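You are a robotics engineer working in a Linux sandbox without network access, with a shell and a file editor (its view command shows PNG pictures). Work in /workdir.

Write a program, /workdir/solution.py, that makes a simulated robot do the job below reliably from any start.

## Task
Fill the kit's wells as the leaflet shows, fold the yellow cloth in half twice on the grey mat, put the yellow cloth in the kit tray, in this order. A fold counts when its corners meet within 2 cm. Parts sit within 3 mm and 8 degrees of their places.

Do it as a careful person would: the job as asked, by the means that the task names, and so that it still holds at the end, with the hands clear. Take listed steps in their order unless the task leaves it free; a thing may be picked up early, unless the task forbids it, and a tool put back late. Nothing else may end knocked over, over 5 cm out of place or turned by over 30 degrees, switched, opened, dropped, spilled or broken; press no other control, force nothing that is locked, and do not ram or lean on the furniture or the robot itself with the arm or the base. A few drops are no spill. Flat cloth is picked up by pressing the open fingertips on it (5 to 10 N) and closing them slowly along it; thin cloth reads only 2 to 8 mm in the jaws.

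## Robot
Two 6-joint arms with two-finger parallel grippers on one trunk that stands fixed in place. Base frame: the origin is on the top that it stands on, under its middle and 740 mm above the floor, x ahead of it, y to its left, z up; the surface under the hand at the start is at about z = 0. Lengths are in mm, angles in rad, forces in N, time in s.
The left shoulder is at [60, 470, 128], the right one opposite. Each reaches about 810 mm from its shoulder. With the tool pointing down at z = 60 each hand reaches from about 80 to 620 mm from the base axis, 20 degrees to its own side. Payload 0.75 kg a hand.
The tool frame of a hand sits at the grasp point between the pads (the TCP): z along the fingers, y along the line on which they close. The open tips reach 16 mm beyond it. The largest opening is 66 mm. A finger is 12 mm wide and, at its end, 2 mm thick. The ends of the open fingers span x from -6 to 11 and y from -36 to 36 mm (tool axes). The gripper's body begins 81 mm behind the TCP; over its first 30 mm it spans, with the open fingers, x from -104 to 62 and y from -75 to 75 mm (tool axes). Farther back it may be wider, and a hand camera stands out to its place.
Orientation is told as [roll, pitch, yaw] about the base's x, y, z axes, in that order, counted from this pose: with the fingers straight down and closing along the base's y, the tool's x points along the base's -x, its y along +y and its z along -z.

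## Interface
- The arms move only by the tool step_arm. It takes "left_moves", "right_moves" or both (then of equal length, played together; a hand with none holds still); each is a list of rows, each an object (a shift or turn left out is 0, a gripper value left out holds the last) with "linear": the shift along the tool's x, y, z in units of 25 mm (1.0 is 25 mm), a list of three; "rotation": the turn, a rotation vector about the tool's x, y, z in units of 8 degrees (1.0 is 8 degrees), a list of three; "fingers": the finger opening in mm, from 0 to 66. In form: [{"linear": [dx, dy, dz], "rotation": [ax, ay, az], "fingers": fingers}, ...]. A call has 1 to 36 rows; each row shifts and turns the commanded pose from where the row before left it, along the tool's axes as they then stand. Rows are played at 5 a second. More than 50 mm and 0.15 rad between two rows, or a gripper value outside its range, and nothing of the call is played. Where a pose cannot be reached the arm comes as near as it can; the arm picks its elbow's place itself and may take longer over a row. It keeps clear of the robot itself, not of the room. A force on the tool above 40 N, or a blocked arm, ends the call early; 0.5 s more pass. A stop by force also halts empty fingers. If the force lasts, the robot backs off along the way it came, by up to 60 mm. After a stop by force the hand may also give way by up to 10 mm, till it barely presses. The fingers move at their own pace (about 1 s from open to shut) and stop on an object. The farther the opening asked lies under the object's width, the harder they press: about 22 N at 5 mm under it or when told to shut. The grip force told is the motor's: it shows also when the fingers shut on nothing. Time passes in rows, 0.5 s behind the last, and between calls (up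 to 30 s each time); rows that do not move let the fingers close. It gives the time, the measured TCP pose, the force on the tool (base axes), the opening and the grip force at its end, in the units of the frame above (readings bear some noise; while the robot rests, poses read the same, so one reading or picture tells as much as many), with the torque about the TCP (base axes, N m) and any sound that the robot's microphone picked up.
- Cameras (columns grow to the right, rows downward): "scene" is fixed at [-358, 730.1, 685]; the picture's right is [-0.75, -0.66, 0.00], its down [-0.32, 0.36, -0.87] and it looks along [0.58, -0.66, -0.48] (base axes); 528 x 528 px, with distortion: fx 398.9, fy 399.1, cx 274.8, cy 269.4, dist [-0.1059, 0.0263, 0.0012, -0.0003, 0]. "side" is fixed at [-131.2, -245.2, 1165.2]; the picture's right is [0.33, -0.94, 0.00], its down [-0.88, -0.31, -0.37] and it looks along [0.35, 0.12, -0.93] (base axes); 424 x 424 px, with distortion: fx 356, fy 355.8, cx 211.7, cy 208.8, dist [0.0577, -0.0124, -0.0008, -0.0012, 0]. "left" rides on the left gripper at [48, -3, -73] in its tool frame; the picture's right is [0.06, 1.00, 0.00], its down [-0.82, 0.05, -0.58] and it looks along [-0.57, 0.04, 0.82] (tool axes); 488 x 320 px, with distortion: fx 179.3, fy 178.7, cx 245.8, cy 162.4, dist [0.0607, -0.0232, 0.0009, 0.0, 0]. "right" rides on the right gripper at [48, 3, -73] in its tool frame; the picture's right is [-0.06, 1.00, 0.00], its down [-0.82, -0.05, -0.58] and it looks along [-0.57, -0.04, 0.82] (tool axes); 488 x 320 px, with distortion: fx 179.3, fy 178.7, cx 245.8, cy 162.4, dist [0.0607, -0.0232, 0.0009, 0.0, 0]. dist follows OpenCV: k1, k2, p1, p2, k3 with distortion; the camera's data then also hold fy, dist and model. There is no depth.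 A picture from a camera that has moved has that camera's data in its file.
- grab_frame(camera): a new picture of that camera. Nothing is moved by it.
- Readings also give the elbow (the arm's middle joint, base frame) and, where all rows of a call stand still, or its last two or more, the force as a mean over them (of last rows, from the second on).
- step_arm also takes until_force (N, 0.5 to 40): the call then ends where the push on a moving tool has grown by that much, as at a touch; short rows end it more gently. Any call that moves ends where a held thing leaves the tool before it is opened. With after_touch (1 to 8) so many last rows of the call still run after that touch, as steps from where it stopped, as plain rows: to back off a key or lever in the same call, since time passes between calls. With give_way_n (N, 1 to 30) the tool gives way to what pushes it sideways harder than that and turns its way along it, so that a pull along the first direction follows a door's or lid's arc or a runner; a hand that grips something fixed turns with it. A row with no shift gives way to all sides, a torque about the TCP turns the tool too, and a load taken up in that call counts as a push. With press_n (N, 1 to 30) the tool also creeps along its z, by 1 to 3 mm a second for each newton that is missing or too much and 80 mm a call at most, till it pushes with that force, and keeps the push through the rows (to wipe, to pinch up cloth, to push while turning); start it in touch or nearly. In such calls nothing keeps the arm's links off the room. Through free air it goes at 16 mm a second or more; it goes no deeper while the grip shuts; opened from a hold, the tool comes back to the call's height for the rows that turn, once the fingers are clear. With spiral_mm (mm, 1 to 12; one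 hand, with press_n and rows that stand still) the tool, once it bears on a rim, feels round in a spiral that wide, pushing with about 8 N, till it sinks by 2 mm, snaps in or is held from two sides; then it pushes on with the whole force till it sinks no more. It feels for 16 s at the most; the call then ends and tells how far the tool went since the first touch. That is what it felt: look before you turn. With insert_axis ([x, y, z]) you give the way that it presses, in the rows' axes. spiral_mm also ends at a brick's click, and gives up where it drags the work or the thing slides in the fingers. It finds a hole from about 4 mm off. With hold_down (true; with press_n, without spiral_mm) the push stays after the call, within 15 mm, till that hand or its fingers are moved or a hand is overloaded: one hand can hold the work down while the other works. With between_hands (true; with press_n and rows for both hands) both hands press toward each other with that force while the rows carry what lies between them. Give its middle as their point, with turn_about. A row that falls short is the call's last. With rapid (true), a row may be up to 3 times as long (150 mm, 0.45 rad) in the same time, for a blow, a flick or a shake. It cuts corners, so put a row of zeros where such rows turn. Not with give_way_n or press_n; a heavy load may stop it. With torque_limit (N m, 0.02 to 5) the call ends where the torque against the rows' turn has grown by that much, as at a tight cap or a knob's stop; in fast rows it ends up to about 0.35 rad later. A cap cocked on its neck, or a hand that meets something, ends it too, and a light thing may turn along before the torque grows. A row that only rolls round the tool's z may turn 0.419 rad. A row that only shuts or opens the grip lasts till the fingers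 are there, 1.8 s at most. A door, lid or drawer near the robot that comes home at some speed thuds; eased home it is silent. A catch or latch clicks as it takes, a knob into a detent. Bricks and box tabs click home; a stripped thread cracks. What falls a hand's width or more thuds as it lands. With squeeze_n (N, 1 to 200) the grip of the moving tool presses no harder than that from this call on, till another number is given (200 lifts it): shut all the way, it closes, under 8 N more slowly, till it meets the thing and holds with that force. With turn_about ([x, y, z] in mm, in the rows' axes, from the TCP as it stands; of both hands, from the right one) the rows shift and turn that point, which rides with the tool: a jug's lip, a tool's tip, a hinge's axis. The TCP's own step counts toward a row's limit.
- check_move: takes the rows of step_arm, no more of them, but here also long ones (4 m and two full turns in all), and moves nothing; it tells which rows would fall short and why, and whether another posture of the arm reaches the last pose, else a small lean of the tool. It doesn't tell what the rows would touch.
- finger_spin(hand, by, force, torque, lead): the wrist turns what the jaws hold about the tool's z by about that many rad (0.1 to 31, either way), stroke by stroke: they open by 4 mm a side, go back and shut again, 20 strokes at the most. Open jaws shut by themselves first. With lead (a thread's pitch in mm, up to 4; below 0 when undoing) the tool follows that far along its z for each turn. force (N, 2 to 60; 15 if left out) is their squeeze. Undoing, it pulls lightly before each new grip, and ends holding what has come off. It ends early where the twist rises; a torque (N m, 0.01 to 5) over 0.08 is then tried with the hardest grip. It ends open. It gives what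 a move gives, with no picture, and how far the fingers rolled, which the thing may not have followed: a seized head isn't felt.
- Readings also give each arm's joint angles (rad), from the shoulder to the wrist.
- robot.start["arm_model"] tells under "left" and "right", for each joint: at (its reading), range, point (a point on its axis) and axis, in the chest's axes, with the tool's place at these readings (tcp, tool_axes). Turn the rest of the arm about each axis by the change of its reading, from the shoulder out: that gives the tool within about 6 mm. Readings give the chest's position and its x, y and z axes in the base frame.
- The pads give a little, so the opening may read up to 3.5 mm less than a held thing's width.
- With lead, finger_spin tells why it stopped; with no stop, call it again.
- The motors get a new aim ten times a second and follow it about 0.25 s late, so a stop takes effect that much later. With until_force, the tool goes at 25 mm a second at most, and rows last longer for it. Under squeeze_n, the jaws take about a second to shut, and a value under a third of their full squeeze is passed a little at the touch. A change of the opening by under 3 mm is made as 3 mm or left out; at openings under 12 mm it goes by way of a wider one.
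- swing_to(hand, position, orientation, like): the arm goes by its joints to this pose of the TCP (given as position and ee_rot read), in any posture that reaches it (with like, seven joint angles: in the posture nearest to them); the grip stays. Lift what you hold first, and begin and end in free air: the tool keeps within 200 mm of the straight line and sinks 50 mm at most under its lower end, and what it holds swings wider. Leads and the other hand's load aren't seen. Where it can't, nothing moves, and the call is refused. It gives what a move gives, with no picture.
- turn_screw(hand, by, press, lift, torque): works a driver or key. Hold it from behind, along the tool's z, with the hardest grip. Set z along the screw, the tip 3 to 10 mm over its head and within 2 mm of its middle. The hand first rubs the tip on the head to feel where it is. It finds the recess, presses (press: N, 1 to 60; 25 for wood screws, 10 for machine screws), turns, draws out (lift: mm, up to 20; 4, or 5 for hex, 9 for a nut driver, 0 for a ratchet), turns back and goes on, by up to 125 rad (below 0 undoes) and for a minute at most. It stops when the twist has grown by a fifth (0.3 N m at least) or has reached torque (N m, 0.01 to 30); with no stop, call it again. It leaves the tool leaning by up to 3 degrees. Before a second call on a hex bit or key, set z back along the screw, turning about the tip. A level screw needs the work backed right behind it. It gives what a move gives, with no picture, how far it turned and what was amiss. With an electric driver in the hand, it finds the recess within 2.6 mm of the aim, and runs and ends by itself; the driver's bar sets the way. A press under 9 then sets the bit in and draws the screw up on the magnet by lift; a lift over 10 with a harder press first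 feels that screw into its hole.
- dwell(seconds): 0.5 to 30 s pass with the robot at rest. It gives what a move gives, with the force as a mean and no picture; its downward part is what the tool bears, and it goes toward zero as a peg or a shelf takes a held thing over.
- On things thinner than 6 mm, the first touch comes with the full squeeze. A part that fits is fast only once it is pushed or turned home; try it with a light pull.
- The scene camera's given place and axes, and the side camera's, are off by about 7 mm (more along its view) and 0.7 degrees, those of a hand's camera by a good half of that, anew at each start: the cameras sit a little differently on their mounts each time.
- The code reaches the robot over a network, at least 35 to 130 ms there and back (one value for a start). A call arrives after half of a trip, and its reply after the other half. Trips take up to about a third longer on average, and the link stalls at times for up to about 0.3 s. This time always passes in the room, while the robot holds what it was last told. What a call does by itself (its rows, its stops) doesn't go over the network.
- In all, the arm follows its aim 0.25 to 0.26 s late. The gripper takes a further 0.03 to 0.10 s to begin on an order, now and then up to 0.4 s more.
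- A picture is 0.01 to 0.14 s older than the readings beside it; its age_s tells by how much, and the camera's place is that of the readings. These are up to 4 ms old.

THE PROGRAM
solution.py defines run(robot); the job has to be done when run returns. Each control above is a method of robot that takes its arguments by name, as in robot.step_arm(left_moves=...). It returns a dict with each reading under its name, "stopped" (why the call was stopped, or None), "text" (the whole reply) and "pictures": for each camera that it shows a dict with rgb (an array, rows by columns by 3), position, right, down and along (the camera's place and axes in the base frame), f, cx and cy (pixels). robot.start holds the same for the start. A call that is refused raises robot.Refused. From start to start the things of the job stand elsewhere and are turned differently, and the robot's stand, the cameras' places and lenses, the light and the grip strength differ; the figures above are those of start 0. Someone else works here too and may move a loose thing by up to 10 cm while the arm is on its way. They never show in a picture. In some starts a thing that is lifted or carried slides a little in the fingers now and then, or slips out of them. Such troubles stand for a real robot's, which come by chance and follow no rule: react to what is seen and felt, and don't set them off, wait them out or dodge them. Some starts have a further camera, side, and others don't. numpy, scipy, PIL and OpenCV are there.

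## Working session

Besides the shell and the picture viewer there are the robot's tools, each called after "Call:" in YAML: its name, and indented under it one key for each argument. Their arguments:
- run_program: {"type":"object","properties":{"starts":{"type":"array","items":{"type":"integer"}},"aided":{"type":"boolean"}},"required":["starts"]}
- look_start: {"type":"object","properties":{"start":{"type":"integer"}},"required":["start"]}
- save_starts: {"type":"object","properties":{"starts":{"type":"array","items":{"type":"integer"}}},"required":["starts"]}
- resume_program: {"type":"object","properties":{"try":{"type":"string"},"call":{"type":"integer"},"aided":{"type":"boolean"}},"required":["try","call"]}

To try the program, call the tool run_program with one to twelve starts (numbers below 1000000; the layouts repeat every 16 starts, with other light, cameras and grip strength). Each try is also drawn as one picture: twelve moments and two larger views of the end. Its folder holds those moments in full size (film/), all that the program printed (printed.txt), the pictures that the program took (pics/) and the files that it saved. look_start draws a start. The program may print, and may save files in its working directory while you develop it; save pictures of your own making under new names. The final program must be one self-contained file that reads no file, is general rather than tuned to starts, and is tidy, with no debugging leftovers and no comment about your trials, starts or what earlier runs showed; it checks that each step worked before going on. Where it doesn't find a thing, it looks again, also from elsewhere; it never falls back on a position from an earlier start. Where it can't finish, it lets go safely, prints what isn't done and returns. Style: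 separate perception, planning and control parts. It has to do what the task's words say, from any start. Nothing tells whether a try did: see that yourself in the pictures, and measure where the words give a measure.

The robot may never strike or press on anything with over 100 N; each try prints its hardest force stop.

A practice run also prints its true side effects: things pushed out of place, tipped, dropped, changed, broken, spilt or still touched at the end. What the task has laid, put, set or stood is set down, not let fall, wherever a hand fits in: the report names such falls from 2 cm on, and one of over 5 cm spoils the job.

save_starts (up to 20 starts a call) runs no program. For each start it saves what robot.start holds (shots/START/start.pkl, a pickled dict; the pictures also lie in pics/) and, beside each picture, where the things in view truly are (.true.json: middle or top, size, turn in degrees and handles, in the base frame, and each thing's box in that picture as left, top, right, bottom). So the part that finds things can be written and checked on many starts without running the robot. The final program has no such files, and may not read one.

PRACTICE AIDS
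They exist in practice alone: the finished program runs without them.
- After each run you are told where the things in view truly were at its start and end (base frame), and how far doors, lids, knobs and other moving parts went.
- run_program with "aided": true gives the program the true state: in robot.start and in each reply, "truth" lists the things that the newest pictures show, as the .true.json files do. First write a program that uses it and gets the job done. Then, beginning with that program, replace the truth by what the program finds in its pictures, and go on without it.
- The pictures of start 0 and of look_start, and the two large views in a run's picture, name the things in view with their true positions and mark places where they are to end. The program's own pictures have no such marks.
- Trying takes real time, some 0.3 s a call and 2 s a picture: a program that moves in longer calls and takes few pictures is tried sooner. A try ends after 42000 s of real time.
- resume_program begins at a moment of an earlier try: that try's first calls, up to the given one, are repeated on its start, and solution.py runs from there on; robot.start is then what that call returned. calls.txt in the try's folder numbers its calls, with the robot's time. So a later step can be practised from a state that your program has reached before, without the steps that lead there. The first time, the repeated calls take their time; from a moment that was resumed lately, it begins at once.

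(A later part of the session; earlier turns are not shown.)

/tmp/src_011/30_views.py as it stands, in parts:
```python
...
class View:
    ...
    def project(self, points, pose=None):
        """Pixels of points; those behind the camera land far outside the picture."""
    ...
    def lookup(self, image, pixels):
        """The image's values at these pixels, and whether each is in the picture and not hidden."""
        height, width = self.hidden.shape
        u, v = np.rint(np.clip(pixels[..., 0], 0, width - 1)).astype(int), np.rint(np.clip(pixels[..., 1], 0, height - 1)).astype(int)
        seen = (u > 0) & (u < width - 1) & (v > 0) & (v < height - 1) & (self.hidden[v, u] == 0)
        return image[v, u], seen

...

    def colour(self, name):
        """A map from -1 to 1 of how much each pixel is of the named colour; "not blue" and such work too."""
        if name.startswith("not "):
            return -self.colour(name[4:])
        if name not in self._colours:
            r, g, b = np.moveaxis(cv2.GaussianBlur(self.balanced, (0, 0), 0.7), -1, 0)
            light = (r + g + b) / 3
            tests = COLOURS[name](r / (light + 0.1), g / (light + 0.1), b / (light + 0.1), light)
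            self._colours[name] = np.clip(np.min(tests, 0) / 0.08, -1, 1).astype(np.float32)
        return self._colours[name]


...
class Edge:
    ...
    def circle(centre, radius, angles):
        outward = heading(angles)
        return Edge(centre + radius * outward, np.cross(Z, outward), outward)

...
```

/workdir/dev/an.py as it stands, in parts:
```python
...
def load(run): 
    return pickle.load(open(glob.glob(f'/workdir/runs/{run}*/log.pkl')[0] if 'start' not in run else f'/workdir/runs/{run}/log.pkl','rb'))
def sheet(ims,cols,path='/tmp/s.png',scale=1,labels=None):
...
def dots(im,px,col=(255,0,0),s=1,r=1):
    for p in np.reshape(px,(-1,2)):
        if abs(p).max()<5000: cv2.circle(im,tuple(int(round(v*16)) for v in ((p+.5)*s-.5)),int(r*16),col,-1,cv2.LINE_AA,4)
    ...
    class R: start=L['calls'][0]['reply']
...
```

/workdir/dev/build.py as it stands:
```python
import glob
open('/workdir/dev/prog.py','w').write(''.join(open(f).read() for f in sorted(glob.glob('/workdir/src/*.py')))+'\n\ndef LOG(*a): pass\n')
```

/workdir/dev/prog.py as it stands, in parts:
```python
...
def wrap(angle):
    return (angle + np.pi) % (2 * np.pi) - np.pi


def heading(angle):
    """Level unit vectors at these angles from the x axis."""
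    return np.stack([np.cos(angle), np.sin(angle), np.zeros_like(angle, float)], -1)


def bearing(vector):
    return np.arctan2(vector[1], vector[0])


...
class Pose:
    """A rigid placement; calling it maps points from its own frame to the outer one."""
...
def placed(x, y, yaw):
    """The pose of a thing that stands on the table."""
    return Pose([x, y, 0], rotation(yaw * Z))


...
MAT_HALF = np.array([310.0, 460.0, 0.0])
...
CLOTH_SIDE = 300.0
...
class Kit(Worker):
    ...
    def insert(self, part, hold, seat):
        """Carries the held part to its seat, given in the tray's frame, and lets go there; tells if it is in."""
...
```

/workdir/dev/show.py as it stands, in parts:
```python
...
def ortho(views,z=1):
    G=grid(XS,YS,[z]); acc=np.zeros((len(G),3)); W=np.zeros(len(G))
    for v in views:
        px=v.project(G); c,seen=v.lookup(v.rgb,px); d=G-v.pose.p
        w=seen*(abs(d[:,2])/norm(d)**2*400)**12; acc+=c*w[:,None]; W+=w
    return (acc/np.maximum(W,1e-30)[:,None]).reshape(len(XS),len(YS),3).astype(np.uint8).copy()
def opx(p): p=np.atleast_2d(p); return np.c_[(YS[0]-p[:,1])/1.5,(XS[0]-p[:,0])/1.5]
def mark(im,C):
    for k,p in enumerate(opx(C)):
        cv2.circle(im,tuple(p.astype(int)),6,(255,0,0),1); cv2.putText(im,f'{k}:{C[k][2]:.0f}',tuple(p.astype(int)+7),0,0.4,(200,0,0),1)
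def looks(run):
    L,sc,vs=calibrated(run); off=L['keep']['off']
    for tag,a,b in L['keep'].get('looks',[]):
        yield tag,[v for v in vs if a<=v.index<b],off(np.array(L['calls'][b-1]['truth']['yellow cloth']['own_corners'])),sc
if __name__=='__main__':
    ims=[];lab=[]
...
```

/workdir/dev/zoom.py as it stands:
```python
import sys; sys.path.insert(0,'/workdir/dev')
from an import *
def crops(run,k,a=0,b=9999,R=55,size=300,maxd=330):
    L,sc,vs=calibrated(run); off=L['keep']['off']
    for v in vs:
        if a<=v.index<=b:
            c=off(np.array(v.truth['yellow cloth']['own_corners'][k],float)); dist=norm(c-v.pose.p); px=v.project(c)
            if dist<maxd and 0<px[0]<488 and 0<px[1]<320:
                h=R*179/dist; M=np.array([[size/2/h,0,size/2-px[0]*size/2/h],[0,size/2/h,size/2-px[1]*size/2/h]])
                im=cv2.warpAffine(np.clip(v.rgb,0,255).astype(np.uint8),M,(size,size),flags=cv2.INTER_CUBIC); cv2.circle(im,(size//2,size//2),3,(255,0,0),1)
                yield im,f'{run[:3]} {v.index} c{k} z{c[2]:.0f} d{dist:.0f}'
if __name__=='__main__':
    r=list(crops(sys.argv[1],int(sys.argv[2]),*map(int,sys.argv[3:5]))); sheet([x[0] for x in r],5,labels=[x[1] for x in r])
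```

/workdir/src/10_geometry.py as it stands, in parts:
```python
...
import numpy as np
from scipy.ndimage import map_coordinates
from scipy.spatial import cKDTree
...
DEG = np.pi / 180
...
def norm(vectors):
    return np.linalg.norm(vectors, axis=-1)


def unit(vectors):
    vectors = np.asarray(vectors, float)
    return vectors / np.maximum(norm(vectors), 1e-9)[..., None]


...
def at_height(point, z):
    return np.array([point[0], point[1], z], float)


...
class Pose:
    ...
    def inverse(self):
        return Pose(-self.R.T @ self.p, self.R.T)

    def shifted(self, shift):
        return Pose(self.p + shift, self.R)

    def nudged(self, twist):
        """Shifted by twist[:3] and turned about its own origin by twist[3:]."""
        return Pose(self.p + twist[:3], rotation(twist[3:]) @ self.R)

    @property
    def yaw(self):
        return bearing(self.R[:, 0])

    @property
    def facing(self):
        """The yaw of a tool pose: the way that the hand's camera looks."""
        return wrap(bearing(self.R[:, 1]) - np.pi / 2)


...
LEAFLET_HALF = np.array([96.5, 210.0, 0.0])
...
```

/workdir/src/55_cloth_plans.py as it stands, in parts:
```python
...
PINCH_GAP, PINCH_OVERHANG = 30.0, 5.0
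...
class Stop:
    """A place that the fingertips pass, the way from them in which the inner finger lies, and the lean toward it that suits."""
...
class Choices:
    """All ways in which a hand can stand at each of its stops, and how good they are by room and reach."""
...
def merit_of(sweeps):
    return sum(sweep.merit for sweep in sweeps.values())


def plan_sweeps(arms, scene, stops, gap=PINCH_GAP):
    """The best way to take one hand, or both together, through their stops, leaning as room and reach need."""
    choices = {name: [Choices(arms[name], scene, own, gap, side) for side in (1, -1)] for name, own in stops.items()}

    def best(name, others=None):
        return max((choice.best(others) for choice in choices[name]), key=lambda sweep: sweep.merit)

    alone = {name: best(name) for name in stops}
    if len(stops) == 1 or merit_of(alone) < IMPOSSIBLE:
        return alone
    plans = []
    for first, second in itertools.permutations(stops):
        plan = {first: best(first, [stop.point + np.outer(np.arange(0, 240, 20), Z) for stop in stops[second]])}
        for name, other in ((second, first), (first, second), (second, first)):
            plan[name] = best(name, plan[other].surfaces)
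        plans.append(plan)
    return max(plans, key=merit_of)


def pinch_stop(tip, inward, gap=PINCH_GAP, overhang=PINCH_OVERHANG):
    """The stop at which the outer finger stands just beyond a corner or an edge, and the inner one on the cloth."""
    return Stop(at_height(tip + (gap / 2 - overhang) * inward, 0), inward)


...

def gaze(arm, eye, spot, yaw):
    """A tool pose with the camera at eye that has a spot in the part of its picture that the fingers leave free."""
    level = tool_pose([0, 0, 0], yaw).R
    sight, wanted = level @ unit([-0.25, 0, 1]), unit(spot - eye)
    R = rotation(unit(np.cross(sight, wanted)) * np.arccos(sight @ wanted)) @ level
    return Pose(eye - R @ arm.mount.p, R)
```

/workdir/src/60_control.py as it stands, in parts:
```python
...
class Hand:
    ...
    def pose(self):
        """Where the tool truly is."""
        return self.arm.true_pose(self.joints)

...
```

View /tmp/s.png

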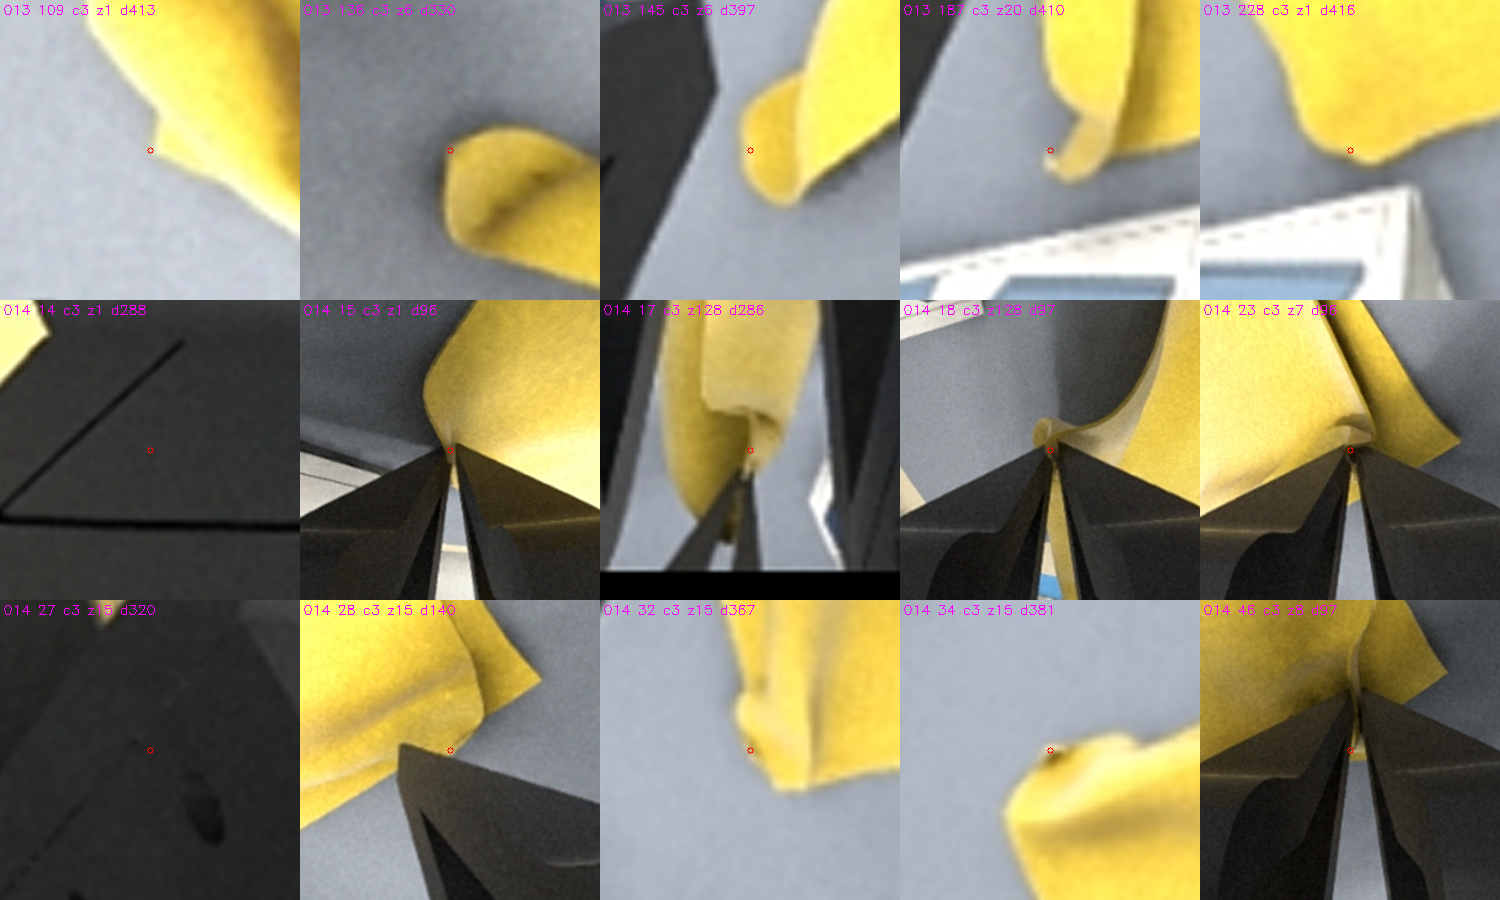

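```bash
cd /workdir && cat > /tmp/a.py <<'E'
import sys; sys.path.insert(0,'/workdir/dev')
from zoom import *
ims=[];lab=[]
for s in (0,1,2,4,6,9,10):
    run=f'012_start{s}'; L=load(run); res=L['keep']['res']
    allc=[(im,int(t.split()[1]),t) for im,t in crops(run,3,28,R=45,size=170,maxd=260)]
    prev=0;row=[]
    for e in res:
        c=[x for x in allc if prev<x[1]<=e['call']]; prev=e['call']
        if c: row.append((c[0][0],f"{e['name']} {e['gap']} {e['g2']} {e['f']:.0f}N"))
    row=(row+[(np.zeros((170,170,3)),'')]*9)[:9]
    ims+=[x[0] for x in row]; lab+=[x[1] for x in row]
sheet(ims,9,labels=lab)
E
python3 /tmp/a.py
```

```text
Traceback (most recent call last):
  File "/tmp/a.py", line 10, in <module>
    if c: row.append((c[0][0],f"{e['name']} {e['gap']} {e['g2']} {e['f']:.0f}N"))
                                                                 ^^^^^^^^^^^^
TypeError: unsupported format string passed to numpy.ndarray.__format__
```

View /tmp/s.png

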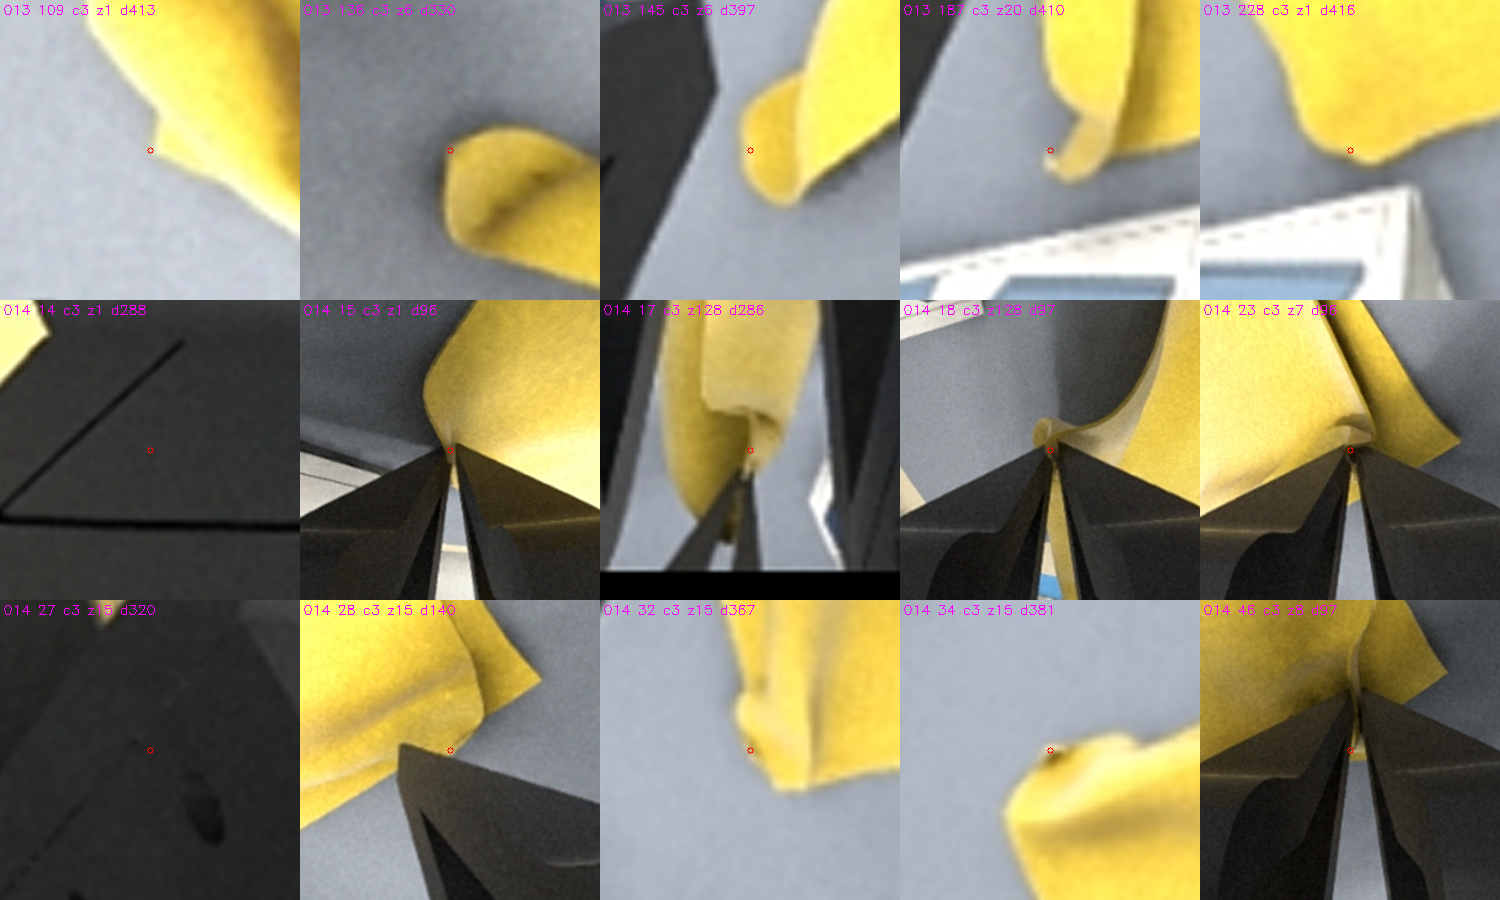

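```bash
cd /workdir && sed -i "s/{e\['f'\]:.0f}N/{e['f'][2]:.0f}N/" /tmp/a.py && python3 /tmp/a.py
```

```text
(no output)
```

View /tmp/s.png

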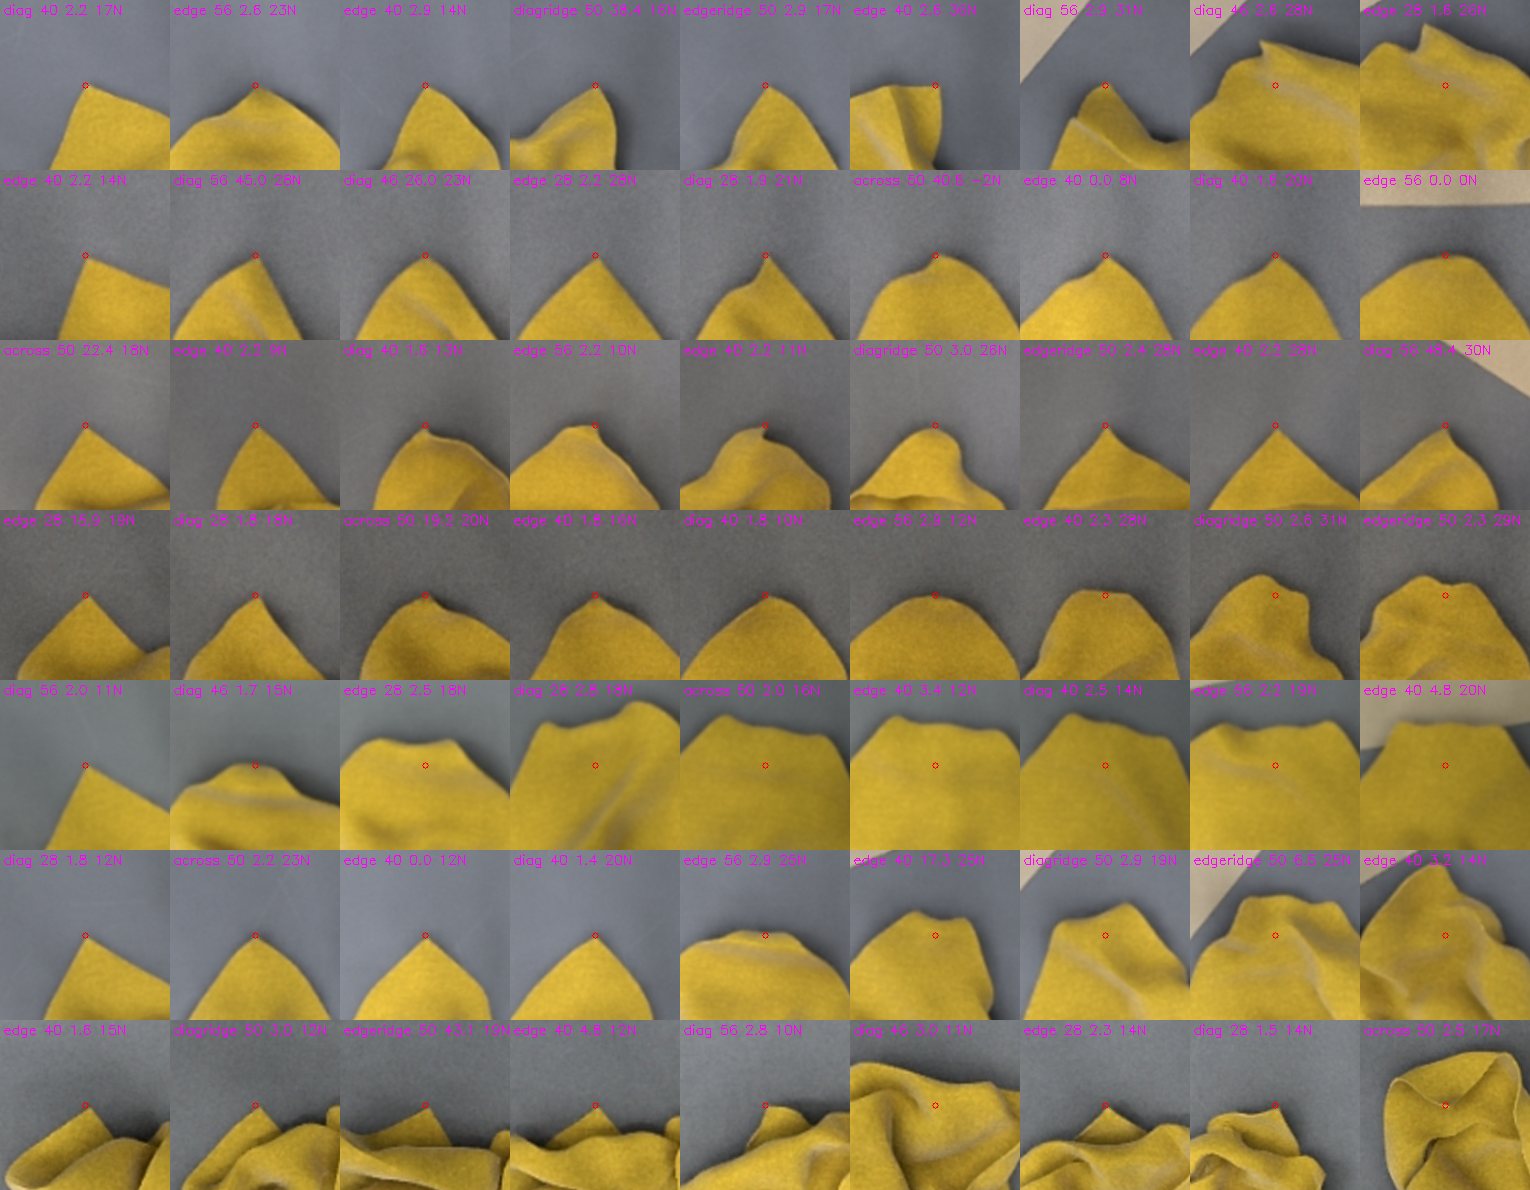

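```bash
cd /workdir
cat > src/45_find_cloth.py <<'E'


# ======================================================================================
# Perception: the cloth
# ======================================================================================

@dataclass(eq=False)
class Corner:
    """A corner of the cloth's outline: its tip, the ways along its two edges, and how much it looks like one of the cloth's own."""
    tip: np.ndarray
    edges: np.ndarray
    merit: float = 1.0
    place: int = 0

    @property
    def inward(self):
        return unit(self.edges.sum(0))


class Outline:
    """The outline of the cloth on the table within a square round a spot, as views show it.

    A cell counts as cloth where all views that see it about as well as the best one show yellow.
    """

    def __init__(self, views, scene, spot, half, cell, height=1.5):
        self.origin, count = at_height(spot, height) - [half, half, 0], int(2 * half / cell)
        axis = (np.arange(count) + 0.5) * cell - 0.5
        points = self.origin + np.stack(np.meshgrid(axis, axis, [0]), -1)[:, :, 0]
        values, weights = [], []
        for view in views:
            pixels, sight = view.project(points).astype(np.float32), points - view.pose.p
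            values.append(cv2.remap(view.yellowness, pixels, None, cv2.INTER_LINEAR))
            weights.append(view.lookup(view.hidden, pixels)[1] * abs(sight[..., 2]) / norm(sight) ** 3)
        best = np.max(weights, 0)
        value = np.where(np.array(weights) > 0.55 * best, values, 9).min(0)
        value[(best == 0) | (abs(scene.leaflet.inverse()(points)) < LEAFLET_HALF + 9 * Z).all(-1)] = 0
        size = (int(count * cell),) * 2
        self.unseen = cv2.copyMakeBorder(cv2.resize(np.uint8(best == 0), size)[1:-1, 1:-1], 1, 1, 1, 1, cv2.BORDER_CONSTANT, value=1)
        mask = np.uint8(cv2.resize(value.astype(np.float32), size, interpolation=cv2.INTER_CUBIC) > 0.45)
        contours = cv2.findContours(mask, cv2.RETR_EXTERNAL, cv2.CHAIN_APPROX_NONE)[0]
        contour = max(contours, key=cv2.contourArea, default=np.zeros((1, 1, 2), np.int32))
        self.area = cv2.contourArea(contour)
        self.mask = cv2.drawContours(np.zeros_like(mask), [contour], 0, 1, -1)
        self.centre = self.origin * [1, 1, 0] + np.r_[np.argwhere(self.mask).mean(0)[::-1], 0]
        self.points = self.origin * [1, 1, 0] + self.evened(contour[::-1, 0])
        self.sure = self.at(cv2.dilate(self.unseen, np.ones((7, 7))), self.points) == 0

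    @staticmethod
    def evened(contour):
        """Points 1 mm apart on a closed line of cells."""
        line = gaussian_filter1d(contour.astype(float), 1, axis=0, mode="wrap")
        line = np.r_[line, line[:1]]
        run = np.r_[0, np.cumsum(norm(np.diff(line, axis=0)))]
        steps = np.arange(0, max(run[-1], 1))
        return np.c_[np.interp(steps, run, line[:, 0]), np.interp(steps, run, line[:, 1]), 0 * steps]

    def at(self, image, points):
        cells = np.clip(np.rint(points - self.origin).astype(int), 0, len(image) - 1)
        return image[cells[..., 1], cells[..., 0]]

    def along(self, place, steps):
        return self.points[(place + np.asarray(steps)) % len(self.points)]

    def corners(self):
        """The outline's outward corners, anticlockwise; the first edge of each leads on, the second back."""
        places = np.arange(len(self.points))
        ahead, behind = (unit(self.along(places, step) - self.points) for step in (12, -12))
        opening = np.arctan2(np.cross(ahead, behind)[:, 2], (ahead * behind).sum(1)) % (2 * np.pi)
        sharpest = (opening == minimum_filter1d(opening, 31, mode="wrap")) & (opening < 150 * DEG)
        return [self.corner(place) for place in np.flatnonzero(sharpest & minimum_filter1d(self.sure, 31, mode="wrap"))]

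    def corner(self, place):
        arms = np.array([self.along(place, sign * np.arange(4, 27)) for sign in (1, -1)])
        middles, edges = arms.mean(1), unit(arms[:, 12:].mean(1) - arms[:, :11].mean(1))
        angle = np.arctan2(np.cross(*edges)[2], edges[0] @ edges[1]) % (2 * np.pi)
        crooked = abs(np.cross(arms - middles[:, None], edges[:, None])[..., 2]).mean()
        blunt = abs(np.cross(self.points[place] - middles, edges)[:, 2]).mean()
        merit = np.exp(-((angle - 88 * DEG) / (30 * DEG)) ** 2 - (crooked / 0.8) ** 2 - (blunt / 3.5) ** 2)
        corner = Corner(self.points[place], edges, merit, place)
        corner.facts = np.array([angle / DEG, crooked, blunt])
        return corner
E
python3 - <<'E'
p='/workdir/src/10_geometry.py'; s=open(p).read()
s=s.replace("from scipy.ndimage import map_coordinates","from scipy.ndimage import gaussian_filter1d, map_coordinates, minimum_filter1d")
open(p,'w').write(s)
p='/workdir/src/30_views.py'; s=open(p).read()
s=s.replace('''    def colour(self, name):''','''    @property
    def yellowness(self):
        """About 1 on the cloth and 0 on the mat, and in proportion where the two blend."""
        r, g, b = np.moveaxis(self.balanced, -1, 0)
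        light = cv2.GaussianBlur((r + g + b) / 3, (0, 0), 1.5) + 0.1
        return cv2.GaussianBlur((g - b - 2 * np.maximum(r - g - 0.35 * light, 0) - 2 * np.maximum(g - r - 0.1 * light, 0)) / light, (0, 0), 0.5)

    def colour(self, name):''')
open(p,'w').write(s)
E
python3 dev/build.py; cat > dev/outl.py <<'E'
import sys; sys.path.insert(0,'/workdir/dev')
from show import *
def draw(vs,C,sc,o=None):
    im=ortho(vs); o=o or Outline(vs,sc,np.array([220,170,0]),360,2)
    dots(im,opx(o.points[::3]),(0,0,255),r=.6); dots(im,opx(o.points[~o.sure]),(255,0,255),r=1); mark(im,C)
    for c in o.corners():
        p=opx(c.tip)[0].astype(int); cv2.circle(im,tuple(p),2,(0,120,0),-1)
        if c.merit>.05: cv2.putText(im,f'{c.merit*100:.0f}',tuple(p+[-20,-4]),0,0.42,(0,70,0),1)
    return im,o
if __name__=='__main__':
    ims=[];lab=[]
    for run in sys.argv[3:]:
        for tag,vs,C,sc in looks(run):
            if __import__('re').search(sys.argv[1],tag):
                im,o=draw(vs,C,sc); ims.append(im); lab.append(f'{run[9:]} {tag} {o.area/900:.0f}%')
    sheet(ims,int(sys.argv[2]),labels=lab)
E
time python3 dev/outl.py 'heap|drag|first' 4 013_start{18,20,21,24,16,19}
```

```text
real	0m6.738s
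user	0m8.627s
sys	0m0.912s
```

View /tmp/s.png

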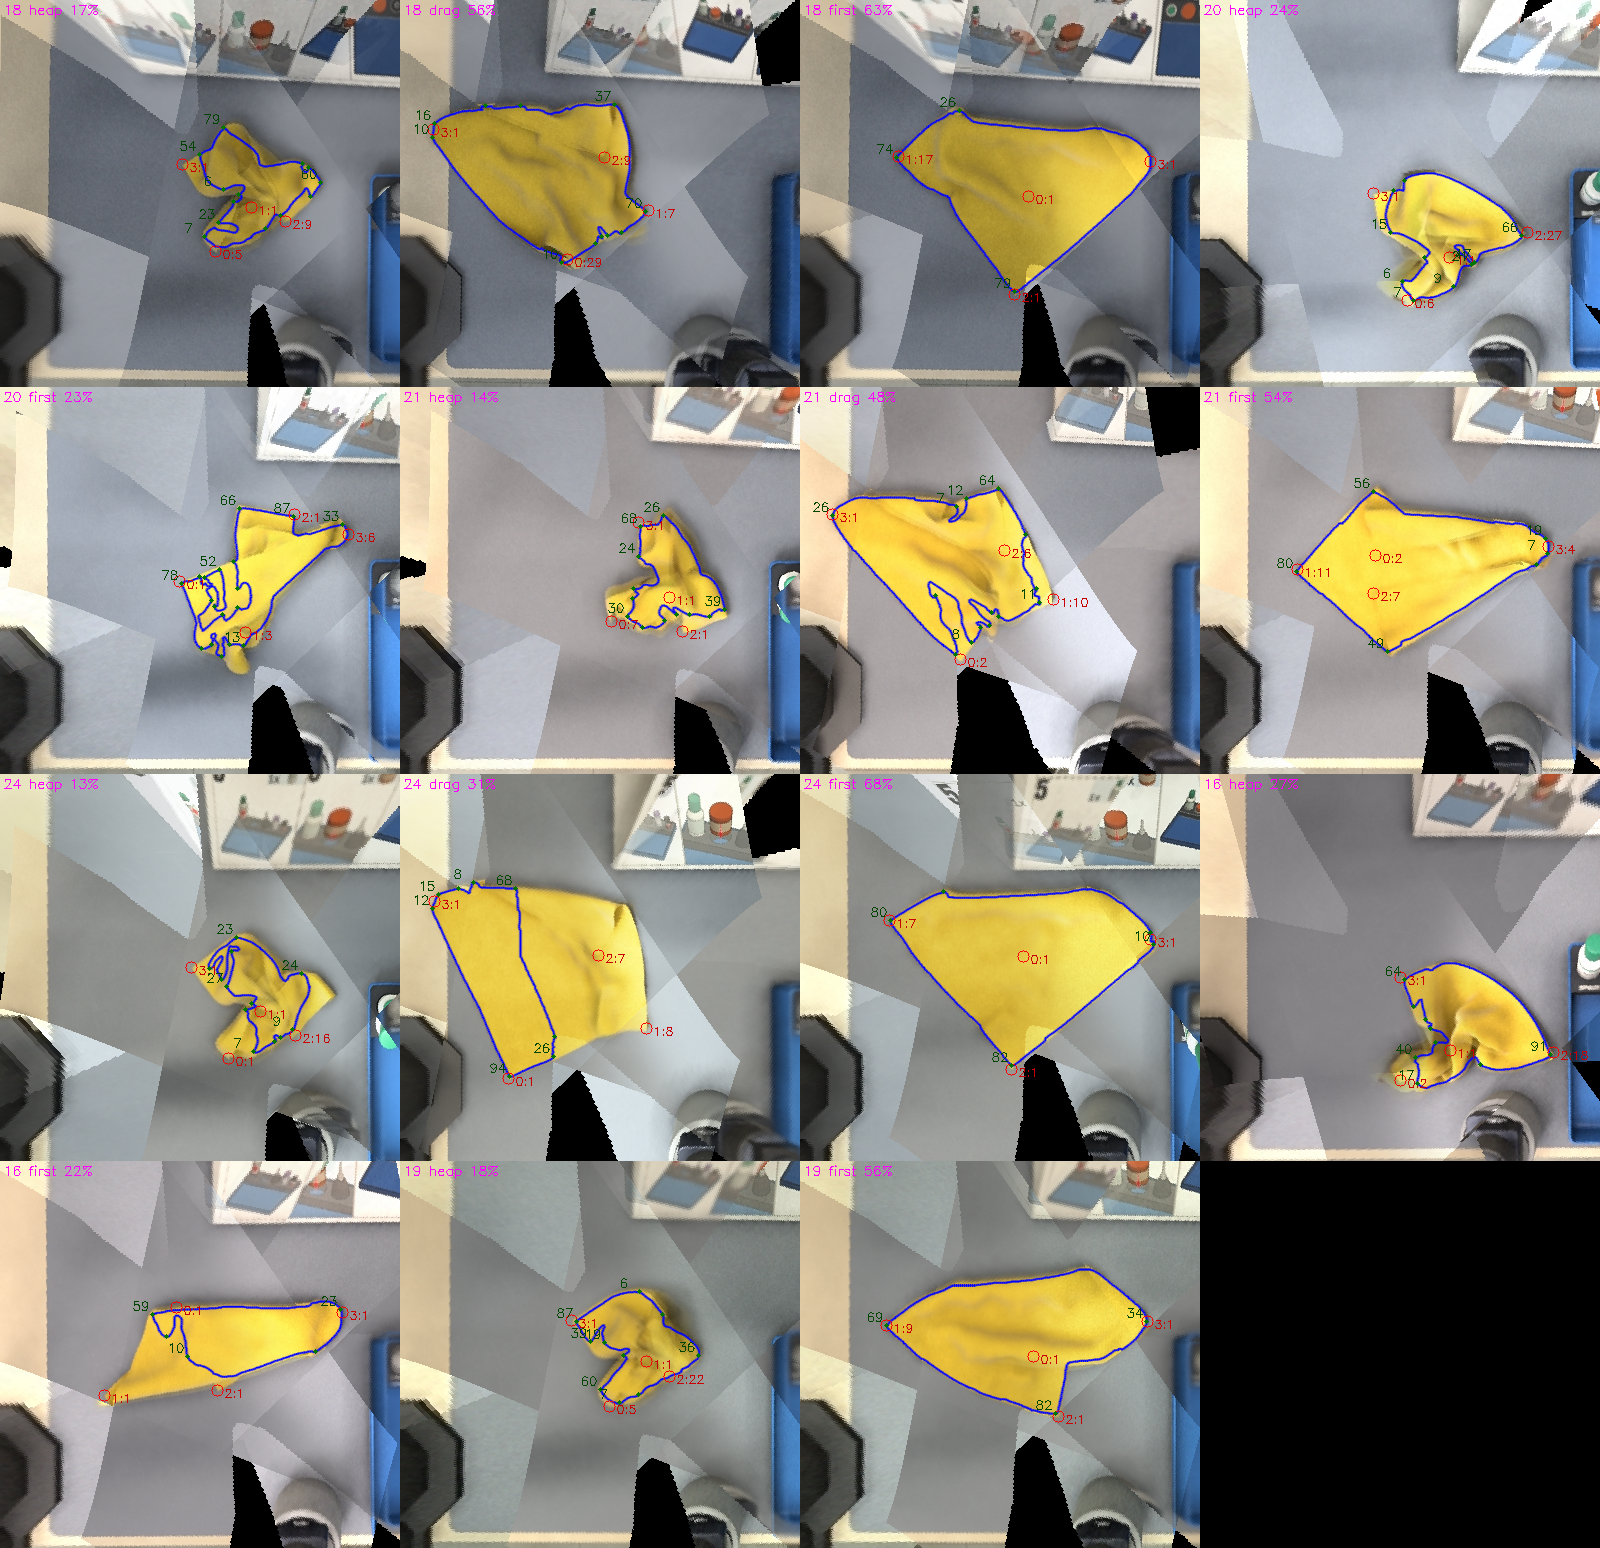

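```bash
cd /workdir && python3 - <<'E'
p='/workdir/src/45_find_cloth.py'; s=open(p).read()
s=s.replace('''    """The outline of the cloth on the table within a square round a spot, as views show it.

    A cell counts as cloth where all views that see it about as well as the best one show yellow.
    """
''','''    """The outline of the cloth within a square round a spot, each place as the views from most nearly above show it."""
''')
s=s.replace('''            weights.append(view.lookup(view.hidden, pixels)[1] * abs(sight[..., 2]) / norm(sight) ** 3)
        best = np.max(weights, 0)
        value = np.where(np.array(weights) > 0.55 * best, values, 9).min(0)
''','''            weights.append(view.lookup(view.hidden, pixels)[1] * (300 * sight[..., 2] / norm(sight) ** 2) ** 16)
        best = np.max(weights, 0)
        value = np.average(values, 0, np.array(weights) + 1e-30)
''')
s=s.replace('''        mask = np.uint8(cv2.resize(value.astype(np.float32), size, interpolation=cv2.INTER_CUBIC) > 0.45)
''','''        sheen = (value > 0.18) & (abs(scene.mat.inverse()(points)) < MAT_HALF + [-8, -8, 99]).all(-1)
        value = np.maximum(value, 0.6 * cv2.erode(np.uint8(sheen), np.ones((3, 3)), iterations=int(4 / cell)))
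        mask = np.uint8(cv2.resize(value.astype(np.float32), size, interpolation=cv2.INTER_CUBIC) > 0.45)
''')
open(p,'w').write(s)

p='/workdir/src/55_cloth_plans.py'; s=open(p).read()
a=s.index("def pinch_stop"); b=s.index("def gaze")
s=s[:a]+'''def pinch_stop(corner, edge):
    """The stop beside a corner at which the outer finger stands just beyond one of its edges, and the inner one on the cloth."""
    along, other = corner.edges[edge], corner.edges[1 - edge]
    inward = unit(other - (other @ along) * along)
    aside = P_.aside + np.clip((P_.gap - P_.overhang) * (other @ along) / (other @ inward), 0, 20)
    return Stop(corner.tip + aside * along + (P_.gap / 2 - P_.overhang) * inward, inward)


def grip_of(pinch):
    """Where the fingertips hold the cloth once they are shut."""
    return pinch.point + P_.gap / 2 * pinch.inner


def turning(start, end, share):
    return heading(bearing(start) + share * wrap(bearing(end) - bearing(start)))


def pair(points):
    return np.array([points["right"], points["left"]])


def edge_frame(ends, inside):
    """A frame at the middle of the edge from one point to another: x toward the inside, y along it; it may be mirrored."""
    along = unit((ends[1] - ends[0]) * [1, 1, 0])
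    middle, across = at_height(np.mean(ends, 0), 0), np.cross(along, Z)
    return Pose(middle, np.c_[across * np.sign(across @ (inside - middle)), along, Z])


def drag_stops(pinch, goal):
    """Stops that draw the cloth over the table by one corner."""
    start, back = grip_of(pinch), unit(grip_of(pinch) - goal)
    inner = heading(bearing(back) + np.clip(wrap(bearing(pinch.inner) - bearing(back)), -45 * DEG, 45 * DEG))
    return [pinch, Stop(start - 15 * back + 30 * Z, pinch.inner), Stop((start + goal) / 2 + 30 * Z, inner),
            Stop(goal + 25 * back + 25 * Z, inner), Stop(goal + P_.height * Z, inner)]


HANGING = 3


def spread_stops(held, pinches, square, width):
    """Stops that lift the cloth by the ends of an edge till it hangs, and lay it out with that edge at the square's far side."""
    stops, (onward, across, _) = {}, square.R.T
    body = onward * np.linalg.det(held.R)
    for name, side in (("right", -1), ("left", 1)):
        pinch, aside = pinches[name], side * width / 2
        halfway = (held.p + square(-100 * X)) / 2 + side * min(norm(np.ptp(pair({n: grip_of(p) for n, p in pinches.items()}), axis=0)), width) / 2 * turning(held.R[:, 1], across, 0.5)
        stops[name] = [pinch, Stop(grip_of(pinch) + 70 * Z, turning(pinch.inner, held.R[:, 0], 0.5)),
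                       Stop(halfway + 230 * Z, turning(held.R[:, 0], body, 0.5))]
        stops[name] += [Stop(square([x, aside, z]), body) for x, z in ((-160, 350), (-150, 290), (-20, 140), (100, 30), (128, P_.height))]
    return stops


def fold_stops(held, grips, pinches, pull, free=None):
    """Stops that lift an edge, which draws the opposite edge nearer, and then lay it down on that.

    held and free are the frames of the two edges; the cloth hangs straight down on the way from the peak, so no layer drags another.
    """
    stops, local = {}, {name: held.inverse()(grip) * [1, 1, 0] for name, grip in grips.items()}
    inset = np.mean([grip[0] for grip in local.values()])
    if free is None:
        free = held * Pose(min(inset - pull + P_.trail, CLOTH_SIDE) * X, np.diag([-1, 1, 1]))
    for name, grip in local.items():
        onward, first = held.R[:, 0], pinches[name].inner
        last = -free.R @ held.R.T @ first
        peak = free([CLOTH_SIDE / 2 + grip[0] - inset, grip[1], CLOTH_SIDE / 2 - inset + P_.peak])
        landing = free(grip + P_.short * X + P_.height * Z)
        stops[name] = [pinches[name], Stop(held(grip + 50 * Z), turning(first, onward, 0.4)), Stop(held(grip + [-pull, 0, 150]), onward),
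                       Stop(peak, onward), Stop((peak + landing) / 2 + P_.bow * Z, turning(onward, last, 0.4), P_.lean / 2), Stop(landing, last, P_.lean)]
    return stops


class P_:
    trail, peak, short, height, bow, lean = 195, 0, 0, 12, 0, 0
    aside, gap, overhang = 18, 30, 6


def square_corners(square):
    """The corners of a flat cloth, anticlockwise from the near right one."""
    tips = square(np.array([(-1, -1, 0), (1, -1, 0), (1, 1, 0), (-1, 1, 0)]) * CLOTH_SIDE / 2)
    return [Corner(tips[index], unit(tips[[(index + 1) % 4, index - 1]] - tips[index])) for index in range(4)]


'''+s[b:]
s=s.replace("def plan_sweeps(arms, scene, stops, gap=PINCH_GAP):","def plan_sweeps(arms, scene, stops):").replace("Choices(arms[name], scene, own, gap, side)","Choices(arms[name], scene, own, P_.gap, side)")
open(p,'w').write(s)
E
python3 dev/build.py; cat > /tmp/a.py <<'E'
import sys,time; sys.path.insert(0,'/workdir/dev')
from an import *
for run in ('013_start20','013_start24','013_start18'):
  L=load(run); k=L['keep']; arms,scene=k['arms'],k['scene']; print(run,scene.leaflet.p)
  foot=scene.leaflet.p[0]-96.5
  for xc,yc,yaw in [(foot-170,190,0),(foot-160,170,0),(foot-165,200,10),(foot-165,170,15),(foot-175,200,-10)]:
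    sq=placed(xc,yc,yaw*DEG); K=square_corners(sq)
    m=[[round(merit_of(plan_sweeps(arms,scene,{n:[pinch_stop(K[i],e)]}))) for e in (0,1)] for n,i in (('right',0),('right',1),('left',2),('left',3))]
    pin={'right':pinch_stop(K[1],0),'left':pinch_stop(K[2],1)}; A=edge_frame([K[1].tip,K[2].tip],sq.p)
    sw=plan_sweeps(arms,scene,spread_stops(A,pin,sq,264))
    print('  ',round(xc),yc,yaw,m,{n:round(s.merit) for n,s in sw.items()})
E
python3 /tmp/a.py;  python3 dev/outl.py 'heap|drag|first' 4 013_start{18,20,21,24}
```

```text
013_start20 [ 503.  -134.7    0. ]
   236 190 0 [[-1, -6], [-1017, -2], [0, 0], [-2, -1016]] {'right': -1041, 'left': -10}
   246 170 0 [[-1, -1016], [-1017, -1], [0, 0], [-1, -4]] {'right': -1039, 'left': -9}
   242 200 10 [[0, -5], [-1020, -9], [0, 0], [-1, -1016]] {'right': -1055, 'left': -10}
   242 170 15 [[0, -1], [-1020, -1018], [0, 0], [0, -2]] {'right': -1061, 'left': -10}
   232 200 -10 [[-1, -5], [-2, -1], [0, 0], [-12, -16]] {'right': -29, 'left': -13}
013_start24 [473. -70.   0.]
   206 190 0 [[-2, -15], [-1017, -1], [0, 0], [-2, -1016]] {'right': -1046, 'left': -10}
   216 170 0 [[-2, -1016], [-1017, -1], [0, 0], [-1, -1016]] {'right': -1041, 'left': -9}
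   212 200 10 [[-1, -1016], [-1019, -15], [0, 0], [-1, -1016]] {'right': -1061, 'left': -11}
   212 170 15 [[-1, -16], [-1019, -1018], [0, 0], [0, -1]] {'right': -2059, 'left': -10}
   202 200 -10 [[-3, -1016], [-5, 0], [0, 0], [-1017, -1017]] {'right': -1050, 'left': -11}
013_start18 [497.  32.   0.]
   230 190 0 [[-1, -7], [-1017, -2], [0, 0], [-2, -1016]] {'right': -1042, 'left': -11}
   240 170 0 [[-1, -1016], [-1017, -1], [0, 0], [-1, -4]] {'right': -1040, 'left': -10}
   236 200 10 [[0, -10], [-1019, -14], [0, 0], [-1, -1016]] {'right': -1059, 'left': -12}
   236 170 15 [[0, -2], [-1020, -1018], [0, 0], [0, -2]] {'right': -1062, 'left': -10}
   226 200 -10 [[-2, -9], [-6, 0], [0, 0], [-13, -1017]] {'right': -33, 'left': -14}
```

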